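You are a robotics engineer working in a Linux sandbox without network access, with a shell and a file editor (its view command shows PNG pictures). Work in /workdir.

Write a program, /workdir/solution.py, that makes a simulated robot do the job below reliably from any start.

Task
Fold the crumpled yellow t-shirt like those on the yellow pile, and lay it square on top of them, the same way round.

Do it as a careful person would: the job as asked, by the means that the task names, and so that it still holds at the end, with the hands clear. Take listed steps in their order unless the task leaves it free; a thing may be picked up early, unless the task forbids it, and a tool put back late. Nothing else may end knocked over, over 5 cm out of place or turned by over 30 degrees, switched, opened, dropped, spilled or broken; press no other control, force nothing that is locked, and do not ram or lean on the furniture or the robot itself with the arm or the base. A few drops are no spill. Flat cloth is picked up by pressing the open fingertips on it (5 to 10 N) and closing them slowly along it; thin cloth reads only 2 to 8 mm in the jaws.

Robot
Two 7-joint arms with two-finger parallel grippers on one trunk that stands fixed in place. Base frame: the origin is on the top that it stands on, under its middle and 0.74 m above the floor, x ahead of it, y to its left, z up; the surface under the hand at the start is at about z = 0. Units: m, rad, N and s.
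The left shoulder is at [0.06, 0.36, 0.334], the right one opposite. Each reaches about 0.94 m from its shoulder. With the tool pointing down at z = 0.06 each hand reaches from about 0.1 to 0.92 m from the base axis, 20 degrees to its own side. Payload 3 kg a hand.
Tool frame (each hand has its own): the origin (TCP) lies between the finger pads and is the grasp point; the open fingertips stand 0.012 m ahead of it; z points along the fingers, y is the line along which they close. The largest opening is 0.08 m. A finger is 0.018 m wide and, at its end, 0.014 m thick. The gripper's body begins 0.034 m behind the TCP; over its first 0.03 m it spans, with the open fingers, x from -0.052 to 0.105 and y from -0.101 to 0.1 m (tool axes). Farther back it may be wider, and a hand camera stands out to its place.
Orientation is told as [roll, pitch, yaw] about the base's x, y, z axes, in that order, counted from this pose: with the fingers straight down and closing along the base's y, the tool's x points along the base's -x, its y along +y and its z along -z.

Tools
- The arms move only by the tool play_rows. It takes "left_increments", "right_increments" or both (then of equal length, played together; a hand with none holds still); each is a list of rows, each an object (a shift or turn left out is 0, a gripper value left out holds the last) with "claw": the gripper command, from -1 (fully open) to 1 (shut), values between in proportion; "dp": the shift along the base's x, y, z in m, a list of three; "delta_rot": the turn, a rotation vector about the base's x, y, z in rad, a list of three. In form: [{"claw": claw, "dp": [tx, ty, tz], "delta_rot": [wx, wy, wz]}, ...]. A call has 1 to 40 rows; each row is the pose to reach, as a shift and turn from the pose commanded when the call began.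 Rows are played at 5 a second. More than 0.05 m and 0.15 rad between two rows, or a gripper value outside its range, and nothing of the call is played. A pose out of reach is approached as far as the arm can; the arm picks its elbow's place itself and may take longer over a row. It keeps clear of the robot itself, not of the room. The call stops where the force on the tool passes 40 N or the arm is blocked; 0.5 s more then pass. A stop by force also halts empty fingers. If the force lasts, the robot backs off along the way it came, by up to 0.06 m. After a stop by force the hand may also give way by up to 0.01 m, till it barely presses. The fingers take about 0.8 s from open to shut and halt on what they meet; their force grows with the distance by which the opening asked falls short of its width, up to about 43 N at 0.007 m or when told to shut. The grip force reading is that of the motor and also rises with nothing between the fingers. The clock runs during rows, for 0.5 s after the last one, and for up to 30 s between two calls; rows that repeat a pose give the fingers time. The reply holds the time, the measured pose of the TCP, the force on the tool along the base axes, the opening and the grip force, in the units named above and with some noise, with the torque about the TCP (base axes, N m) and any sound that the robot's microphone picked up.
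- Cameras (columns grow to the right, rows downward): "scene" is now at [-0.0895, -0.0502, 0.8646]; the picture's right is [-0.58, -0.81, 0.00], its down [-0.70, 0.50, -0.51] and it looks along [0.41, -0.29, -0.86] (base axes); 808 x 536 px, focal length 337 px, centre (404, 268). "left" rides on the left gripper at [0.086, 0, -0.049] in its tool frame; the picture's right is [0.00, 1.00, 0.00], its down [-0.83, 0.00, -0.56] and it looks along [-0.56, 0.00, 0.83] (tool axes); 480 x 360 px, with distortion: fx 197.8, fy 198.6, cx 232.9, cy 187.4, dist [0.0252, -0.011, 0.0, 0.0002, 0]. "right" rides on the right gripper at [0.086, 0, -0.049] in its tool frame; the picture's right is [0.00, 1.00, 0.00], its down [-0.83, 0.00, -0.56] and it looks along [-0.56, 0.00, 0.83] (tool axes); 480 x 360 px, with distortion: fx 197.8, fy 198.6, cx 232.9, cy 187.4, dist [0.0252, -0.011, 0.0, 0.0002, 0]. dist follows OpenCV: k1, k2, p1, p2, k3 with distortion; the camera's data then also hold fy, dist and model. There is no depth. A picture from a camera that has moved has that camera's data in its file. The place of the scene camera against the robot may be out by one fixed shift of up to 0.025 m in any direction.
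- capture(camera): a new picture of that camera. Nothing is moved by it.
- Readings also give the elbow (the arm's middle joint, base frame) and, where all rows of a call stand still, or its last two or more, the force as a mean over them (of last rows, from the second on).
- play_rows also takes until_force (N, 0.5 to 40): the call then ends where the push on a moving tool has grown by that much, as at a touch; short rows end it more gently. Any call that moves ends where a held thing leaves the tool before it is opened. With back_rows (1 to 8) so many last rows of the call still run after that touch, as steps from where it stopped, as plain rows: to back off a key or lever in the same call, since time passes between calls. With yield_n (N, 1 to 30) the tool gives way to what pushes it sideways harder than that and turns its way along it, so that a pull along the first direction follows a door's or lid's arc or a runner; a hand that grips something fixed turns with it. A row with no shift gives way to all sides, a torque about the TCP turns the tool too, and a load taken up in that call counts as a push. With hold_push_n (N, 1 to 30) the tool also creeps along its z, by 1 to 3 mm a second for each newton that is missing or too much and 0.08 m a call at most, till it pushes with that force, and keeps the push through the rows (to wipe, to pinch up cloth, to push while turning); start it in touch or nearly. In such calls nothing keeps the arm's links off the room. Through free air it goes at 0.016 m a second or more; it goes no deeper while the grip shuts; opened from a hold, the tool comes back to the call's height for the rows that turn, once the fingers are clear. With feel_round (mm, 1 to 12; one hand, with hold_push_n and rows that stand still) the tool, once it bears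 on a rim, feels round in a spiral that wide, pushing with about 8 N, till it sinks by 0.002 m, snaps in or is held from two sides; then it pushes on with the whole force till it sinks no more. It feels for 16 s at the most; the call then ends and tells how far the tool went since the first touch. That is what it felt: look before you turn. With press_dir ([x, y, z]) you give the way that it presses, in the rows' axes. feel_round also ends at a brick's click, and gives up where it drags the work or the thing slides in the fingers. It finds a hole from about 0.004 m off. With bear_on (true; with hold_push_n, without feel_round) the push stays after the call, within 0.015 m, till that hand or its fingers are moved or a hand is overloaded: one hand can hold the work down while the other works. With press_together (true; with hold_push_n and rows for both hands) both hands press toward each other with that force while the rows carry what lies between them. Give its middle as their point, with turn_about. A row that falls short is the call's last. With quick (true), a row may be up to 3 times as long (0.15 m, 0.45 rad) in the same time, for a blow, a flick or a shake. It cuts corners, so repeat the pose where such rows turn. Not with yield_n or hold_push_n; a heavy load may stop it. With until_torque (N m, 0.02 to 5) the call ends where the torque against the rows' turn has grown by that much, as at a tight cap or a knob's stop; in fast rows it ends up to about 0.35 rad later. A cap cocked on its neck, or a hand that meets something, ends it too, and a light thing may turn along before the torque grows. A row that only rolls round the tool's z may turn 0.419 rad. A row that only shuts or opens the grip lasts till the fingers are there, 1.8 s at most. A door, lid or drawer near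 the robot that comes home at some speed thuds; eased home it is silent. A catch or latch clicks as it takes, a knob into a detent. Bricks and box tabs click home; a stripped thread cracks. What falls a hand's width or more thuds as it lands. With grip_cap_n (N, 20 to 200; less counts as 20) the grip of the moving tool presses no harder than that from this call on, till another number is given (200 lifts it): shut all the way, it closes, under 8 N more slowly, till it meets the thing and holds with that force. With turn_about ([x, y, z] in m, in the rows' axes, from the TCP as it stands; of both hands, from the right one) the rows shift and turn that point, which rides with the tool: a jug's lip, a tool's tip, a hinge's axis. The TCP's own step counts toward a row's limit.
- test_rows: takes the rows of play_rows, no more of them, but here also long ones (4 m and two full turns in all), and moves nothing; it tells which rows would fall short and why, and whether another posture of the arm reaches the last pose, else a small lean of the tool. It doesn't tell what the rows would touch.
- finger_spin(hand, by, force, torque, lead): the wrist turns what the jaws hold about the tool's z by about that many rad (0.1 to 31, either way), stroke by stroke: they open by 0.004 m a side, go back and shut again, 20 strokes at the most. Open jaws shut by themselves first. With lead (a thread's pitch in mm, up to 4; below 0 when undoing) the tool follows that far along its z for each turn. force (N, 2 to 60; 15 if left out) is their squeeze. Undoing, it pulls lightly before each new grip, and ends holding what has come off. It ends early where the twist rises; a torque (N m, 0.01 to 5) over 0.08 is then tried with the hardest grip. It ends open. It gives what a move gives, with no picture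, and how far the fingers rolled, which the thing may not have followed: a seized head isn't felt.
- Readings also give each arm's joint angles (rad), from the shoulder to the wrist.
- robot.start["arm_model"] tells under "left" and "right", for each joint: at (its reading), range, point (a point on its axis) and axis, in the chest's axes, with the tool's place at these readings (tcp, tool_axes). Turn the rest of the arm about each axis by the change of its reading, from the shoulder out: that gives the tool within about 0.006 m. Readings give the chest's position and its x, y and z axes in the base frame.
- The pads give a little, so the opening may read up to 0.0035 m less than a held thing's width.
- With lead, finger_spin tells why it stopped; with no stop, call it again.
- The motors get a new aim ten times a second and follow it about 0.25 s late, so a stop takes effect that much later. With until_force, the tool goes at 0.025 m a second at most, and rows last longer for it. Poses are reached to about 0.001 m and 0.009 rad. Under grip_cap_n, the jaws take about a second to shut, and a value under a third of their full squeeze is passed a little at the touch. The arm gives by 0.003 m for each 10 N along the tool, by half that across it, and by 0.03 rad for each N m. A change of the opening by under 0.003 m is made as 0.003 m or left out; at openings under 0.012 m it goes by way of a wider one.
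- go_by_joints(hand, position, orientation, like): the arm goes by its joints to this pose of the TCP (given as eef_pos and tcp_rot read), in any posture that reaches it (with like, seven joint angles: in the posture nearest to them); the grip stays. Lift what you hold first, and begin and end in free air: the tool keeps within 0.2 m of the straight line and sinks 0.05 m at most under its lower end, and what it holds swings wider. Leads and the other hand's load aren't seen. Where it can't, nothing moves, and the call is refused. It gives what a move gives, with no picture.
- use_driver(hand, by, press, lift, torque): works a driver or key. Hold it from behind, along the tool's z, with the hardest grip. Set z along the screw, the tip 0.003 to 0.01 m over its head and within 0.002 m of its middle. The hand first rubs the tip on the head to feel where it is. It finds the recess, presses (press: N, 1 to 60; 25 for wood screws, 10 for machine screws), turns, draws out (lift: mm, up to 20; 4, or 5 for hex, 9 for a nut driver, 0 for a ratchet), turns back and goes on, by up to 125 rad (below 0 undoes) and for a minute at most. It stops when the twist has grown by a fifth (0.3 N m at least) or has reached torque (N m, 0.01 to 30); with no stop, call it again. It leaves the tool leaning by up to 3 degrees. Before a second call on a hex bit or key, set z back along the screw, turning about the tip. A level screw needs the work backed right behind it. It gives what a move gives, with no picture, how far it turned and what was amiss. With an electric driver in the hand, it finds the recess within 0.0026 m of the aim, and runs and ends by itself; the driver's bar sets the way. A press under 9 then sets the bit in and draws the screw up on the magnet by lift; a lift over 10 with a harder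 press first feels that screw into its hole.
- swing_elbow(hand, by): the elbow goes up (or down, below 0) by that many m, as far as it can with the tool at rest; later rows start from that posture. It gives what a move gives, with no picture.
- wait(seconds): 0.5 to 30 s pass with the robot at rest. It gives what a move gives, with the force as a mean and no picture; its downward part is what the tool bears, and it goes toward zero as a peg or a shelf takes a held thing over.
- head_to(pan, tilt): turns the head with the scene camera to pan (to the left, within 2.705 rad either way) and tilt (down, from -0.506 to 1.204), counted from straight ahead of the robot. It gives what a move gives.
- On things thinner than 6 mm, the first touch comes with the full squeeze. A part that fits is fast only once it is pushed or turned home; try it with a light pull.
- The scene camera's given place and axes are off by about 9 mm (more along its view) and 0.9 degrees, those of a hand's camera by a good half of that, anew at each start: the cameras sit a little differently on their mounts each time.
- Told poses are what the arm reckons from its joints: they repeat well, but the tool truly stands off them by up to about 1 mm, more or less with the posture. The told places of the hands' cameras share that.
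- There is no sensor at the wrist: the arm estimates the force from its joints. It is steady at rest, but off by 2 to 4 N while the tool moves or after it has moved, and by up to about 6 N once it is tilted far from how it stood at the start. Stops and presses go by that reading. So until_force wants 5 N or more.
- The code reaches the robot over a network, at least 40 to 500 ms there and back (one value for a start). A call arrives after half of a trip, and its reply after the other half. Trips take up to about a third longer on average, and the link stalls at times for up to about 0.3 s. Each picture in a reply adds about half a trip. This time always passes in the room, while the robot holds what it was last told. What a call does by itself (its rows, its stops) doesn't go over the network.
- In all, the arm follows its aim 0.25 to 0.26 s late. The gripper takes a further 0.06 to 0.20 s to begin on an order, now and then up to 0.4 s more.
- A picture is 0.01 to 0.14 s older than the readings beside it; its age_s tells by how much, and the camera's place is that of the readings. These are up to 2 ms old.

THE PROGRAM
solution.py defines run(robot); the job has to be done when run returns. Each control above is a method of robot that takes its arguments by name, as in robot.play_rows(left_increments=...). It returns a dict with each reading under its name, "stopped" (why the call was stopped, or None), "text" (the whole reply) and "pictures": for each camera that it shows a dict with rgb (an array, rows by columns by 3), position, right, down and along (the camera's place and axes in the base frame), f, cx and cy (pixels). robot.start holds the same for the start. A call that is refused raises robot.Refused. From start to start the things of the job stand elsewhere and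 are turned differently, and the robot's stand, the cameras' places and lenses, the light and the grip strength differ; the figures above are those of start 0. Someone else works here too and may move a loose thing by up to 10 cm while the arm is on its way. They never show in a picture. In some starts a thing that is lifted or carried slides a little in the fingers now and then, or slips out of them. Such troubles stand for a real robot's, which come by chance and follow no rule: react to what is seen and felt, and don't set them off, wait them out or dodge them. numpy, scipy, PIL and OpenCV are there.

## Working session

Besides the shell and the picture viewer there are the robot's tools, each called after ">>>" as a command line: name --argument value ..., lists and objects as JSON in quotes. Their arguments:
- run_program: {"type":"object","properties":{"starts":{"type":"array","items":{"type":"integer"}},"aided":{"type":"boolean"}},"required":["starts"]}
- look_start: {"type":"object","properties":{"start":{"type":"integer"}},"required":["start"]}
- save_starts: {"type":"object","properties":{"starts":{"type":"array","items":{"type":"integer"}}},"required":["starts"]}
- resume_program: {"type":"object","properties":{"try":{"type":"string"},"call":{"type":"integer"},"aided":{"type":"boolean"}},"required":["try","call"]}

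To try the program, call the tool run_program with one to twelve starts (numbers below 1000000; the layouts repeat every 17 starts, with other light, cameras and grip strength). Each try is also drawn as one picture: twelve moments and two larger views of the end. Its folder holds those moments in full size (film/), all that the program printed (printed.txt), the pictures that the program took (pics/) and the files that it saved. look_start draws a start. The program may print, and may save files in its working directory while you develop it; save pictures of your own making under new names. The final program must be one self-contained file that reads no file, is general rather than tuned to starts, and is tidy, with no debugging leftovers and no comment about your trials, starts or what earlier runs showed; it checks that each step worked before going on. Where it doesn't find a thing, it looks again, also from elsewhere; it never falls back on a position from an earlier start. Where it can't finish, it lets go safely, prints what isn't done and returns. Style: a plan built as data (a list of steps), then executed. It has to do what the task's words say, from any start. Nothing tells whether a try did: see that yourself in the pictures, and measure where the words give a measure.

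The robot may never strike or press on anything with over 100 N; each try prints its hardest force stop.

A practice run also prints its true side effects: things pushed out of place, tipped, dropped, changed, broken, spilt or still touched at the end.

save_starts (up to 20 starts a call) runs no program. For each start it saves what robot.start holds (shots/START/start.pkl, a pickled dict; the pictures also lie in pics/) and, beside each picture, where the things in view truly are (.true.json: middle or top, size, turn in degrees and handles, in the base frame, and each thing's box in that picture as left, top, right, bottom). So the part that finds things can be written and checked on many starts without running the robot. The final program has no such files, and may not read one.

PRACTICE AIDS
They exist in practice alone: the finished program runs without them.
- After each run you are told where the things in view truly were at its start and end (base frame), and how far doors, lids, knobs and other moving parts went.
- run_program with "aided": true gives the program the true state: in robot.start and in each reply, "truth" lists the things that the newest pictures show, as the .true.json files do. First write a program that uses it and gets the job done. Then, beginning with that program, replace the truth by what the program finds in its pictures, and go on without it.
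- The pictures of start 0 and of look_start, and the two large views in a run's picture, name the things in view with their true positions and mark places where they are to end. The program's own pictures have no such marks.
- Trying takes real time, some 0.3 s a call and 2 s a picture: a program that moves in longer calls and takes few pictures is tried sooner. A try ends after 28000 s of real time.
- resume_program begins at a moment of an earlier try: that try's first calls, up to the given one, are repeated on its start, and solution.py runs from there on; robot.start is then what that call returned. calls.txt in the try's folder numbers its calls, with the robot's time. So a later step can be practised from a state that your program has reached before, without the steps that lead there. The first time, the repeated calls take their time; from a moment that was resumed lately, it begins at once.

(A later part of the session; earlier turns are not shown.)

View /workdir/pics/o.png

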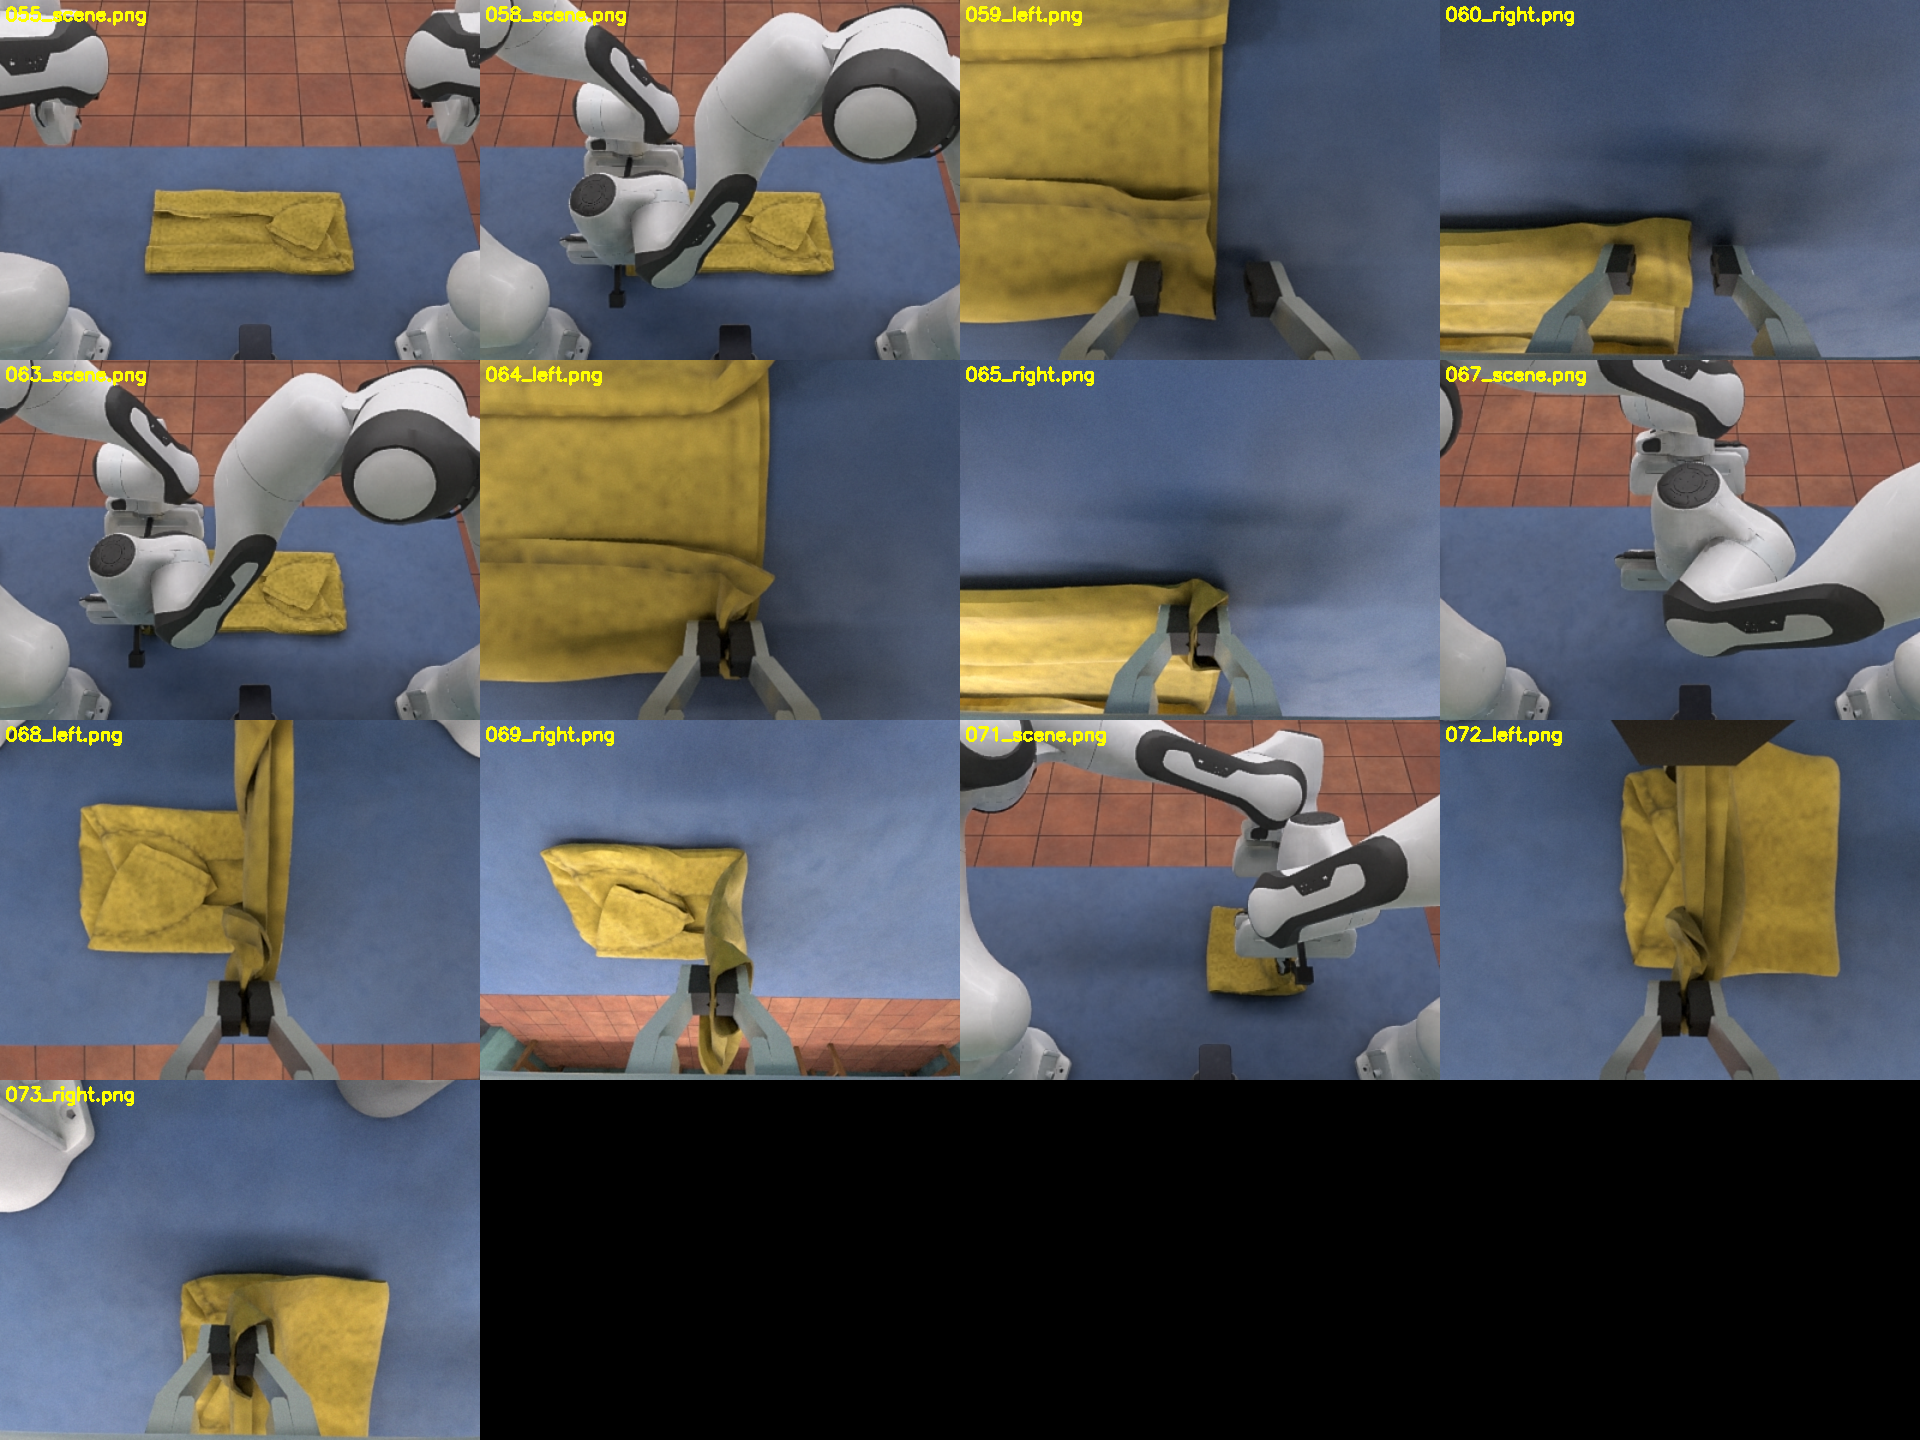

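```bash
cd /workdir && cat src/motion.py && cat src/lib.py && cat src/exp.py
```

```text
import math
import time
from collections import namedtuple

import cv2
import numpy as np
from scipy import ndimage, optimize
from scipy.spatial.transform import Rotation

HANDS = ("left", "right")
OTHER = {"left": "right", "right": "left"}
SIDE = {"left": 1.0, "right": -1.0}


def unit(vector):
    vector = np.asarray(vector, float)
    return vector / max(np.linalg.norm(vector), 1e-9)


def heading(vector):
    return math.atan2(vector[1], vector[0])


def direction(angle):
    return np.array([math.cos(angle), math.sin(angle)])


def across(vector):
    """The vector turned a quarter turn to the left."""
    return np.array([-vector[1], vector[0]])


def wrap(angle, middle=0.0, period=2 * math.pi):
    return middle + (angle - middle + period / 2) % period - period / 2


# ---------------------------------------------------------------- arms

SHOULDER = {"left": np.array([0.06, 0.36, 0.334]), "right": np.array([0.06, -0.36, 0.334])}
UPPER_ARM, FOREARM, ELBOW_OFFSET = 0.3266, 0.3928, 0.2554
WRIST_BACK, WRIST_ASIDE = 0.207, 0.088
LEAST_WRIST_REACH = 0.245       # nearer to its shoulder, the arm swings its elbow round
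MOST_BACK_TILT = 0.55           # of the upper arm: a wall stands close behind the robot
INWARD_YAW = {"left": -math.pi / 2, "right": math.pi / 2}
MAX_ROWS = 40
EDGE = [0.6]
ROW_TIME = 0.2


class Pose(namedtuple("Pose", "xy z yaw lean")):
    """A tool pose: the fingers are tipped toward the level vector lean, by its length in rad."""

    def __new__(cls, xy, z, yaw, lean=(0.0, 0.0)):
        return super().__new__(cls, np.array(xy, float), float(z), float(yaw), np.array(lean, float))

    @property
    def position(self):
        return np.append(self.xy, self.z)

    @property
    def rotation(self):
        return Rotation.from_rotvec([self.lean[1], -self.lean[0], 0.0]) * Rotation.from_rotvec([0.0, 0.0, self.yaw])

    def at(self, z):
        return Pose(self.xy, z, self.yaw, self.lean)

    def toward(self, goal, share):
        return Pose(*(here + share * (there - here) for here, there in zip(self, goal)))


def arm_posture(hand, position, leans):
    """The wrist's distance from the shoulder and the upper arm's backward tilt, for each lean of the tool."""
    angle = np.linalg.norm(leans, axis=1, keepdims=True)
    back = np.column_stack([-leans * np.sinc(angle / math.pi), np.cos(angle)])
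    flange = position + WRIST_BACK * back - SHOULDER[hand]
    aside = np.array([0.0, 0.0, 0.3]) - flange
    aside -= back * (aside * back).sum(1, keepdims=True)
    wrist = flange + WRIST_ASIDE * aside / np.linalg.norm(aside, axis=1, keepdims=True)
    reach = np.linalg.norm(wrist, axis=1)
    spread = np.arccos(np.clip((UPPER_ARM ** 2 + reach ** 2 - FOREARM ** 2) / (2 * UPPER_ARM * reach), -1, 1))
    return reach, spread + ELBOW_OFFSET - np.arccos(wrist[:, 2] / reach)


def eased(hand, pose):
    """The pose with its fingers tipped toward the robot as far as the arm needs, and its body off the table."""
    leans = pose.lean - np.outer(np.arange(0.0, 1.35, 0.005), [1.0, 0.0])
    reach, tilt = arm_posture(hand, pose.position, leans)
    cramp = np.maximum(0.0, np.maximum(LEAST_WRIST_REACH - reach, 0.3 * (tilt - MOST_BACK_TILT)))
    pose = Pose(pose.xy, pose.z, pose.yaw, leans[cramp.argmin()])
    body = pose.rotation.apply([[x, y, 0.034] for x in (0.052, -0.105) for y in (0.1, -0.1)])
    over_table = pose.xy[0] + body[:, 0] < EDGE[0] + 0.02
    return pose.at(np.max(0.004 - body[over_table, 2], initial=pose.z))


def jaw_yaw(hand, closing):
    """The yaw at which the fingers close along a direction, with the camera away from the other hand."""
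    return wrap(heading(closing) - math.pi / 2, 0.9 * INWARD_YAW[hand], math.pi)


class Arms:
    """Queues rows for both hands and plays them in as few calls as possible."""

    def __init__(self, robot):
        self.robot = robot
        self.state = robot.start
        self.goal = {hand: self.measured(hand) for hand in HANDS}
        self.aim = dict(self.goal)
        self.queue = []

    def measured(self, hand):
        rotation = Rotation.from_euler("xyz", self.state[hand + "_tcp_rot"])
        fingers = rotation.apply([0.0, 0.0, -1.0])
        lean = unit(fingers[:2]) * math.acos(np.clip(-fingers[2], -1, 1))
        yaw = (Pose((0, 0), 0, 0, lean).rotation.inv() * rotation).as_rotvec()[2]
        position = self.state[hand + "_eef_pos"]
        return Pose(position[:2], position[2], wrap(yaw, 0.7 * INWARD_YAW[hand]), lean)

    def width(self, hand):
        return self.state[hand + "_width"]

    def push(self, hand):
        return self.state[hand + "_ft_force"][2]

    def to(self, goals, speed=0.24, rows=1, opening=None):
        """Queues a straight move; a speed over 0.25 m/s uses the robot's long rows."""
        start, self.goal = self.goal, {**self.goal, **goals}

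        def poses(share):
            return {hand: eased(hand, start[hand].toward(self.goal[hand], share)) if hand in goals else before[hand]
                    for hand in HANDS}

        before = self.queue[-1][0] if self.queue else self.aim
        step = speed * ROW_TIME
        shares = np.linspace(0.0, 1.0, 13)
        path = [before] + [poses(share) for share in shares[1:]]
        cost = np.cumsum([0.0] + [1e-6 + max(
            max(np.linalg.norm(b[hand].position - a[hand].position) / step,
                (b[hand].rotation * a[hand].rotation.inv()).magnitude() / np.clip(2.2 * step, 0.1, 0.3))
            for hand in HANDS) for a, b in zip(path, path[1:])])
        rows = max(rows, math.ceil(cost[-1]))
        claws = {hand: float(np.clip(1.0 - gap / 0.04, -1.0, 1.0)) for hand, gap in (opening or {}).items()}
        for share in np.interp(np.arange(1, rows + 1) / rows * cost[-1], cost, shares):
            self.queue.append((poses(share), claws, speed > 0.25))
        return self

    def rest(self, seconds, opening=None):
        return self.to({}, rows=max(1, round(seconds / ROW_TIME)), opening=opening)

    def rows_for(self, hand, part):
        aim, rows = self.aim[hand], []
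        for poses, claws, _ in part:
            rows.append({"dp": (poses[hand].position - aim.position).tolist(),
                         "delta_rot": (poses[hand].rotation * aim.rotation.inv()).as_rotvec().tolist()})
            if hand in claws:
                rows[-1]["claw"] = claws[hand]
        return rows if any("claw" in row or np.abs(row["dp"] + row["delta_rot"]).max() > 1e-6 for row in rows) else None

    def play(self, **options):
        """Plays the queue; returns why it was stopped, or None."""
        queue, self.queue = self.queue, []
        for first in range(0, len(queue), MAX_ROWS):
            part = queue[first:first + MAX_ROWS]
            rows = {hand: self.rows_for(hand, part) for hand in HANDS}
            moving = [hand for hand in HANDS if rows[hand]]
            if not moving:
                self.state = self.robot.wait(seconds=max(0.5, ROW_TIME * len(part)))
                continue
            quick = {"quick": True} if any(row[2] for row in part) else {}
            self.state = self.robot.play_rows(**{hand + "_increments": rows[hand] for hand in moving}, **quick, **options)
            astray = [hand for hand in moving
                      if np.linalg.norm(part[-1][0][hand].position - self.measured(hand).position) > 0.015]
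            if self.state["stopped"] or astray:
                self.aim.update({hand: self.measured(hand) for hand in moving})
                self.goal = dict(self.aim)
                return self.state["stopped"] or "the %s hand fell short" % astray[0]
            self.aim.update({hand: part[-1][0][hand] for hand in moving})
        return None


FOLD = 0.092
HEM = 0.41
KEYS = [(np.array([down, side * wide]), unit([out[0], side * out[1]]), name + '+-'[side < 0]) for side in (1, -1)
        for down, wide, out, name in ((HEM, FOLD, (1, 0), 'H'), (0.021, FOLD, (-0.88, 0.48), 'P'), (0.115, 0.25, (-0.3, 1), 'S'))]
Sight = namedtuple("Sight", "cloth bare sun sea rgb")
YAW = INWARD_YAW

def tips(mask, radius=0.03):
    pts = outline_of(mask)
    k = disc(radius).astype(np.float32); k /= k.sum()
    inside = sample(cv2.filter2D(mask.astype(np.float32), -1, k), pts)
    return pts, inside
def tip_axis(mask, p, radius=0.04):
    xy = MAP_XY[mask]; near = xy[np.linalg.norm(xy-p, axis=1) < radius]
    return unit(p - near.mean(0))
def snap(mask, p, out, reach=0.025):
    t = np.arange(-reach, reach, 0.0005)
    v = sample(cv2.GaussianBlur(mask.astype(np.float32),(0,0),1.0), p + t[:,None]*out) > 0.5
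    cross = np.flatnonzero(v[:-1] & ~v[1:])
    return None if not len(cross) else p + t[cross[np.abs(t[cross]).argmin()]]*out

def hold_cost(u, v):
    if u[0] < v[0]: u, v = v, u
    if u[0] < 0.35 or v[0] > 0.14 or np.linalg.norm(u-v) < 0.35: return math.inf
    side = np.sign(u[1])
    return min(abs(side*v[1]-FOLD) + 0.5*abs(side*u[1]-FOLD), 0.09 + np.linalg.norm(v - [0.115, -side*0.25]))

class X:
    def __init__(s, robot, src=None):
        s.robot = Log(robot); s.a = Arms(s.robot)
        if src:
            s.mounts, s.pc, s.edge = pickle.load(open(f'/workdir/runs/{src}/survey.pkl','rb'))
            s.setup()
            for h in HANDS: s.a.goal[h] = Pose(s.a.goal[h].xy, s.a.goal[h].z, s.a.goal[h].yaw)
    def setup(s):
        s.box = s.pc + np.array([[.125,.105],[.125,-.11],[-.135,-.11],[-.135,.105]])
        s.yc = min(0.0, s.pc[1]-0.33); EDGE[0] = s.edge
        pickle.dump(s.mounts, open('mounts.pkl','wb')); pickle.dump((s.mounts, s.pc, s.edge), open('survey.pkl','wb'))
    def survey(s):
        a = s.a
        s.robot.head_to(pan=0, tilt=1.1)
        a.to(dict(left=Pose((0.44,0.42),0.30,0,(-0.5,0)), right=Pose((0.44,-0.22),0.30,0,(-0.5,0))),speed=0.5).rest(0.4).play()
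        shots = [(c, s.shot(c)) for c in HANDS]
        a.to(dict(left=Pose((0.38,0.25),0.26,YAW['left']), right=Pose((0.38,-0.28),0.26,YAW['right'])),speed=0.5).rest(0.4).play()
        shots += [(c, s.shot(c)) for c in ('scene','left','right')]
        s.mounts, n = calibrate(shots)
        M = View('left', shots[0][1], s.mounts['left']).map(0.035); s.pc = MAP_XY[blobs(M.sun,0.0008)[0]].mean(0) - [0.026,0]
        T = blobs(shrink(View('scene', shots[2][1], s.mounts['scene']).map(0).table, 0.004), 0.01)[0]
        s.edge = float(np.median(np.where(T, MAP_XY[...,0], 0).max(0)[np.abs(MAP_XY[0,:,1])<0.15])) + 0.004
        log('edge', s.edge, 'pile', s.pc, n); s.setup()
    def shot(s, c): return s.robot.capture(camera=c)['pictures'][c]
    def look(s, cams=('scene',), z=0.004):
        cloth = np.zeros(MAP_SHAPE,bool); table = cloth.copy(); first=None
        for c in cams:
            v = View(c, s.shot(c), s.mounts[c]); m = v.map(z)
            sh = np.vstack([s.box, v.ground(v.pixels(s.box,0.045), z)])
            ok = ~paint(cv2.convexHull(sh.astype(np.float32))[:,0])
            cloth |= m.cloth & grow(m.yellow,0.03) & ok; table |= (m.table | m.floor & (MAP_XY[...,0]>s.edge-0.01)) & ok
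            first = first or m
        mask = ndimage.binary_fill_holes(shrink(grow(cloth & ~table,0.004),0.004))
        mask = blobs(grow(shrink(mask,0.002),0.002), 0.002)[0]
        return Sight(mask, table & ~mask, first.sun & mask, first.sea & shrink(mask, 0.006), first.rgb)
    def grip_pose(s, h, xy, closing, near_yaw):
        """lean about the closing line only"""
        d = unit(closing); side = across(d); side = side*np.sign(side @ (SHOULDER[h][:2]-xy))
        leans = np.outer(np.arange(0,0.66,0.01), side)
        reach, tilt = arm_posture(h, np.append(xy,0.02), leans)
        cramp = np.maximum(0.0, np.maximum(LEAST_WRIST_REACH - reach, 0.3 * (tilt - MOST_BACK_TILT)))
        return Pose(xy, 0.10, wrap(heading(d)-math.pi/2, near_yaw, math.pi), leans[cramp.argmin()])
    def pinch(s, grips, z=0.0125, gap=0.05, yaws={}):
        a = s.a
        above = {h: s.grip_pose(h, np.array(p), d, yaws.get(h, 0.7*YAW[h])) for h,(p,d) in grips.items()}
        a.to(above, speed=0.6, opening={h: gap for h in grips})
        low = {}
        for h, g in above.items():
            e = eased(h, g.at(z))
            tip = e.rotation.apply([[x,y,-0.012] for x in (.009,-.009) for y in (gap/2+.007,-gap/2-.007)])[:,2].min()
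            low[h] = g.at(z-0.012-tip)
        a.to({h: g.at(g.z+0.025) for h,g in low.items()}, speed=0.24).rest(0.2)
        a.to(low, speed=0.045).rest(0.2).play()
        for _ in range(3):
            if not a.rest(0.2, {h:gap/2 for h in grips}).rest(0.2, {h:0 for h in grips}).play(): break
        return all(a.width(h) > 0.0006 for h in grips)
    def release(s, hands):
        a = s.a
        a.rest(0.2, {h:0.05 for h in hands})
        a.to({h: a.goal[h].at(a.goal[h].z+0.08) for h in hands}, speed=0.4)
    def two(s, l, r, speed=0.24, yaw=None):
        yaw = yaw or {h: s.a.goal[h].yaw for h in HANDS}
        return s.a.to(dict(left=Pose(l[:2], l[2], yaw['left']), right=Pose(r[:2], r[2], yaw['right'])), speed=speed)
    def park(s, h): return Pose((0.42, SIDE[h]*0.42), 0.25, YAW[h])
    def straighten(s, h):
        q = list(s.a.state[h+'_joint angles'])
        if abs(q[2]) > 0.2:
            like = [q[0]+q[2], q[1], 0.0, q[3], 0.0, q[5], q[6]]
            s.a.state = s.robot.go_by_joints(hand=h, position=s.a.state[h+'_eef_pos'], orientation=s.a.state[h+'_tcp_rot'], like=like)
    def show(s, name='', cams=('scene',)):
        v = s.look(cams); draw(v.rgb, v.cloth, name=name); return v
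    def both(s, x, z, span, yaw): return {h: Pose((x, s.yc+SIDE[h]*span/2), z, yaw[h]) for h in HANDS}
    def gap(s): return np.linalg.norm(s.a.aim['left'].position-s.a.aim['right'].position)
    def strip(s, p, d, z=0.0135):
        a = s.a
        a.to({'left': s.park('left')}, speed=0.6)
        s.pinch({'right': (p-0.005*d, d)}, z=z)
        y0 = min(0.17, s.pc[1]-0.2); Y = YAW['right']
        a.to({'right': a.goal['right'].at(0.15)}, speed=0.5)
        a.to({'right': Pose((0.33, y0), 0.56, Y)}, speed=0.5).rest(0.4)
        a.to({'right': Pose((0.33, y0), 0.47, Y)}, speed=0.3)
        a.to({'right': Pose((0.38, y0-0.52), 0.07, Y), 'left': Pose((0.40,y0+0.14),0.24,YAW['left'])}, speed=0.35).play()
        s.straighten('left')
        v = s.look(('scene','left'))
        pts, ins = tips(v.cloth); dist = np.linalg.norm(pts-a.aim['right'].xy,axis=1)
        i = (dist - 0.15*ins).argmax(); p = pts[i]
        d = tip_axis(v.cloth, p); draw(v.rgb, v.cloth, [p], f'len {dist[i]:.3f} {dist.max():.3f} w {a.width("right")}')
        s.pinch({'left': (p-0.004*d, d)}, gap=0.04)
        return s.gap()
    def spread(s, span, collar=None, probe=False):
        a = s.a
        def both(x, z, span, lean=0.0, turn=0.0):
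            mid = np.array([x, s.yc]); u = direction(math.pi/2+turn)
            return {h: Pose(mid+SIDE[h]*span/2*u, z, YAW[h]+turn, SIDE[h]*lean*u) for h in HANDS}
        a.to({h: a.goal[h].at(0.10) for h in HANDS}, speed=0.4)
        a.to(both(s.edge-0.08, 0.38, span), speed=0.4).rest(0.6).play()
        pic = s.shot('scene')
        if probe:
            for k in range(1,6):
                a.to(both(s.edge-0.08, 0.38, span+0.008*k), speed=0.1).rest(0.6).play(); s.shot('scene')
            span += 0.012
        a.to(both(s.edge+0.08, 0.33, span), speed=0.3).to(both(s.edge+0.08, 0.05, span), speed=0.3).rest(0.4)
        turn, depth = 0.0, 0.30
        if collar:
            turn = 0.27*SIDE[collar]; depth = 0.24*math.cos(0.27) + (span/2+0.027)*math.sin(0.27) - 0.03
        a.to(both(s.edge-0.13, 0.035, span, 0, turn/2), speed=0.15).to(both(s.edge-depth, 0.022, span, 0.3, turn), speed=0.12).rest(0.2).play()
        s.shot('scene')
        ends = [a.aim[h].xy for h in HANDS]
        a.rest(0.2, {h: 0.04 for h in HANDS})
        a.to({h: a.goal[h].at(0.10) for h in HANDS}, speed=0.24)
        s.clear()
        return ends
    def clear(s):
        s.a.to({h: Pose((0.40, s.yc+SIDE[h]*0.30), 0.26, YAW[h]) for h in HANDS}, speed=0.5).play()
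        for h in HANDS: s.straighten(h)
    def fit(s, ends):
        v = s.look(); on = MAP_XY[...,0] < s.edge-0.006
        d, err = fit_drape(v.cloth & (on | grow(v.cloth & on, 0.02)), v.bare & on, ends)
        log('fit', err, d and d.in_cut(np.array(ends),1.0).round(3).tolist(), 'sun', area_of(v.sun), 'sea', area_of(v.sea))
        return v, d, err
    def fold_line(s, d):
        best = None
        for side in (1,-1):
            k = np.array([[0.42-0.012, side*FOLD],[0.021+0.014, side*FOLD]])
            loc = d.in_crease(k)[:,1]
            if loc[0]*loc[1] <= 0 or np.abs(loc).min() < 0.04: continue
            xy = d.on_table(k); free = outside_cut(d.in_cut(xy, -np.sign(loc[0]))).min()
            if best is None or free > best[0]: best = (free, xy)
        return best
    def unfold(s, cycles=6):
        a = s.a
        v = s.look(('scene','left','right'), 0.01)
        pts, ins = tips(v.cloth); p = pts[ins.argmin()]
        span = s.strip(p, tip_axis(v.cloth,p), 0.015)
        for k in range(cycles):
            ends = s.spread(span)
            v, d, err = s.fit(ends)
            line = [d.on_table(along_outline(CUT,0.01))] if d else []
            pick = s.fold_line(d) if err < 0.014 else None
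            log('pick', pick)
            if pick is None or pick[0] < 0.012:
                pts, ins = tips(v.cloth); i = (np.minimum(pts[:,0], s.edge-0.03) - 0.3*ins).argmax(); p = pts[i]
                draw(v.rgb, v.cloth, [p], f'poor {err:.4f}', line)
                if k < cycles-1: span = s.strip(p-0.015*tip_axis(v.cloth,p), tip_axis(v.cloth,p))
                continue
            xy = pick[1][np.argsort(-pick[1][:,1])]
            draw(v.rgb, v.cloth, xy, f'{err:.4f} free {pick[0]:.3f}', line)
            if k == cycles-1: break
            along = unit(xy[0]-xy[1]); turn = heading(along) - math.pi/2
            s.pinch({h: (p, across(along)) for h, p in zip(HANDS, xy)}, gap=0.04, yaws={h: YAW[h]+turn for h in HANDS})
            span = np.linalg.norm(xy[0]-xy[1])
    def fold_b(s, v, d, width=0.189):
        a = s.a
        side = -np.sign(d.in_cut(d.values[:2], 1.0)[1])
        out = d.table_axes[1]
        corner = d.on_table(np.array([0.42-0.02, side*0.152-side*0.02]))
        end = snap(v.cloth, corner+[0,0.02], np.array([0,1.0]), 0.04)
        hem = snap(v.cloth, end + [0.02,-0.02], out, 0.04)
        pts = outline_of(v.cloth); tip = pts[pts[:,0] > pts[:,0].max()-0.008].mean(0); tip[0] = pts[:,0].max()
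        hh, sh = HANDS
        log('hem', hem, 'tip', tip, 'edge', s.edge)
        clip = Pose((s.edge+0.017, tip[1]), 0.007, YAW[sh], (-1.0, 0))
        a.to({sh: Pose((s.edge+0.05, tip[1]), 0.12, YAW[sh], clip.lean)}, speed=0.5, opening={sh: 0.05})
        a.to({sh: Pose((s.edge+0.045, tip[1]), 0.012, YAW[sh], clip.lean)}, speed=0.24).rest(0.2).to({sh: clip}, speed=0.1).rest(0.2).play()
        a.rest(0.2, {sh: 0}).play()
        s.pinch({hh: (hem-0.006*out, out)}, gap=0.04, z=0.0125)
        start = dict(a.goal); cre = {h: snap(v.cloth, np.array([d.values[0], y]), -out, 0.04) for h, y in ((hh, hem[1]), (sh, -0.1+s.yc))}
        R = {hh: (hem - cre[hh]) @ out - width, sh: (tip - cre[sh]) @ out - width}
        log('R', R)
        for t in np.linspace(0, math.pi, 9)[1:]:
            g = {}
            for h, p, short in ((hh, hem, 0.008), (sh, tip, 0.02)):
                c = p - out*R[h]
                lean = start[h].lean*max(0, 1-t/(math.pi/2)) + out*0.3*max(0, t/(math.pi/2)-1)
                r0 = (start[h].xy - c) @ out
                rr = r0 + (R[h] - short - r0)*t/math.pi
                g[h] = Pose(c + out*rr*math.cos(t), start[h].z + (0.026-start[h].z)*t/math.pi + 0.85*rr*math.sin(t), start[h].yaw, lean)
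            a.to(g, speed=0.12)
        a.rest(0.2).play()
        a.rest(0.2, {h: 0.03 for h in HANDS})
        a.to({h: Pose(a.goal[h].xy-0.02*out, 0.10, a.goal[h].yaw) for h in HANDS}, speed=0.2); s.clear()
    def shots(s):
        for c in ('scene',)+HANDS: s.shot(c)
    def rect(s, name, z=0.008):
        v = s.look(z=z); box = cv2.boxPoints(cv2.minAreaRect(outline_of(v.cloth).astype(np.float32))).astype(float)
        u, w = box[1]-box[0], box[2]-box[1]
        if abs(u[1]) < abs(w[1]): u, w = w, u
        u = u*np.sign(u[1])
        draw(v.rgb, v.cloth, name=f'{name} {np.linalg.norm(u):.3f} x {np.linalg.norm(w):.3f}', lines=[box]); log(name, box.mean(0), u, w)
        return box.mean(0), unit(u), np.linalg.norm(u), np.linalg.norm(w)
    def pair(s, mid, z, turn, half, near=0.0, far=0.6, lean=(0,0)):
        """left hand on the +x side before the turn"""
        u = direction(turn)
        return {'left': Pose(mid+half*u, z, turn, -far*u+lean), 'right': Pose(mid-half*u, z, turn, -near*u+lean)}
    def pinch_pair(s, mid, turn, half, z, gap=0.04):
        a = s.a
        up = s.pair(mid, 0.12, turn, half)
        a.to({'left': Pose(up['left'].xy+[0.05,0.04], 0.14, turn, up['left'].lean)}, speed=0.5, opening={h: gap for h in HANDS})
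        a.to(up, speed=0.4)
        low = {}
        for h, g in up.items():
            e = eased(h, g.at(z))
            low[h] = g.at(z-0.012-e.rotation.apply([[x,y,-0.012] for x in (.009,-.009) for y in (gap/2+.007,-gap/2-.007)])[:,2].min())
        a.to({h: g.at(g.z+0.03) for h,g in low.items()}, speed=0.24).rest(0.2)
        log('why', a.to(low, speed=0.045).rest(0.2).play()); s.shots()
        for _ in range(3):
            if not a.rest(0.2, {h:gap/2 for h in HANDS}).rest(0.2, {h:0 for h in HANDS}).play(): break
        s.shots()
    def end_of(s, name, z):
        v = s.look(z=z); box = cv2.boxPoints(cv2.minAreaRect(outline_of(v.cloth).astype(np.float32))).astype(float)
        u, w = box[1]-box[0], box[2]-box[1]
        if abs(u[1]) < abs(w[1]): u, w = w, u
        L = np.linalg.norm(u); u = unit(u*np.sign(u[1])); w = -across(u); c = box.mean(0)
        sides = [snap(v.cloth, c+u*(L/2-0.025)+k*0.09*w, k*w, 0.04) for k in (1,-1)]
        mid = (sides[0]+sides[1])/2; half = (sides[0]-sides[1])@w/2
        ends = [snap(v.cloth, mid+k*(half-0.02)*w+0.02*u, u, 0.04) for k in (1,-1)]
        mid = mid + u*(((ends[0]+ends[1])/2-mid)@u)
        draw(v.rgb, v.cloth, sides+ends, f'{name} {L:.3f} x {2*half:.3f}', lines=[box]); log(name, c, L, half*2, mid)
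        return mid, u, half, (mid-c)@u + L/2
    def cross(s, base=0.218):
        a = s.a; mid, u, half, L = s.end_of('strip', 0.007); turn = heading(u)-math.pi/2; half -= 0.016
        s.pinch_pair(mid-0.008*u, turn, half, 0.0135)
        R = L-base; c = mid-R*u
        for t in np.linspace(0, math.pi, 11)[1:]:
            f = t/math.pi; r = R-0.008-0.012*f
            a.to(s.pair(c+u*r*math.cos(t), 0.016+0.02*f+0.85*r*math.sin(t), turn, half+0.003), speed=0.15)
            if abs(t-math.pi/2) < 0.01: log('why', a.rest(0.2).play()); s.shots()
        log('why', a.rest(0.2).play()); s.shots()
        a.rest(0.2, {h: 0.03 for h in HANDS})
        a.to({h: Pose(g.xy-0.02*u, 0.12, g.yaw, g.lean) for h, g in a.goal.items()}, speed=0.2)
        a.to({'left': Pose((0.45, s.yc+0.1), 0.2, -0.5)}, speed=0.4); s.clear()

def run(robot):
    x = X(robot, '011_start16')
    v, d, err = x.fit([np.array([0.2,0.186]), np.array([0.2,-0.186])])
    x.fold_b(v, d); x.cross(); x.end_of('bundle', 0.015); x.shots()
```

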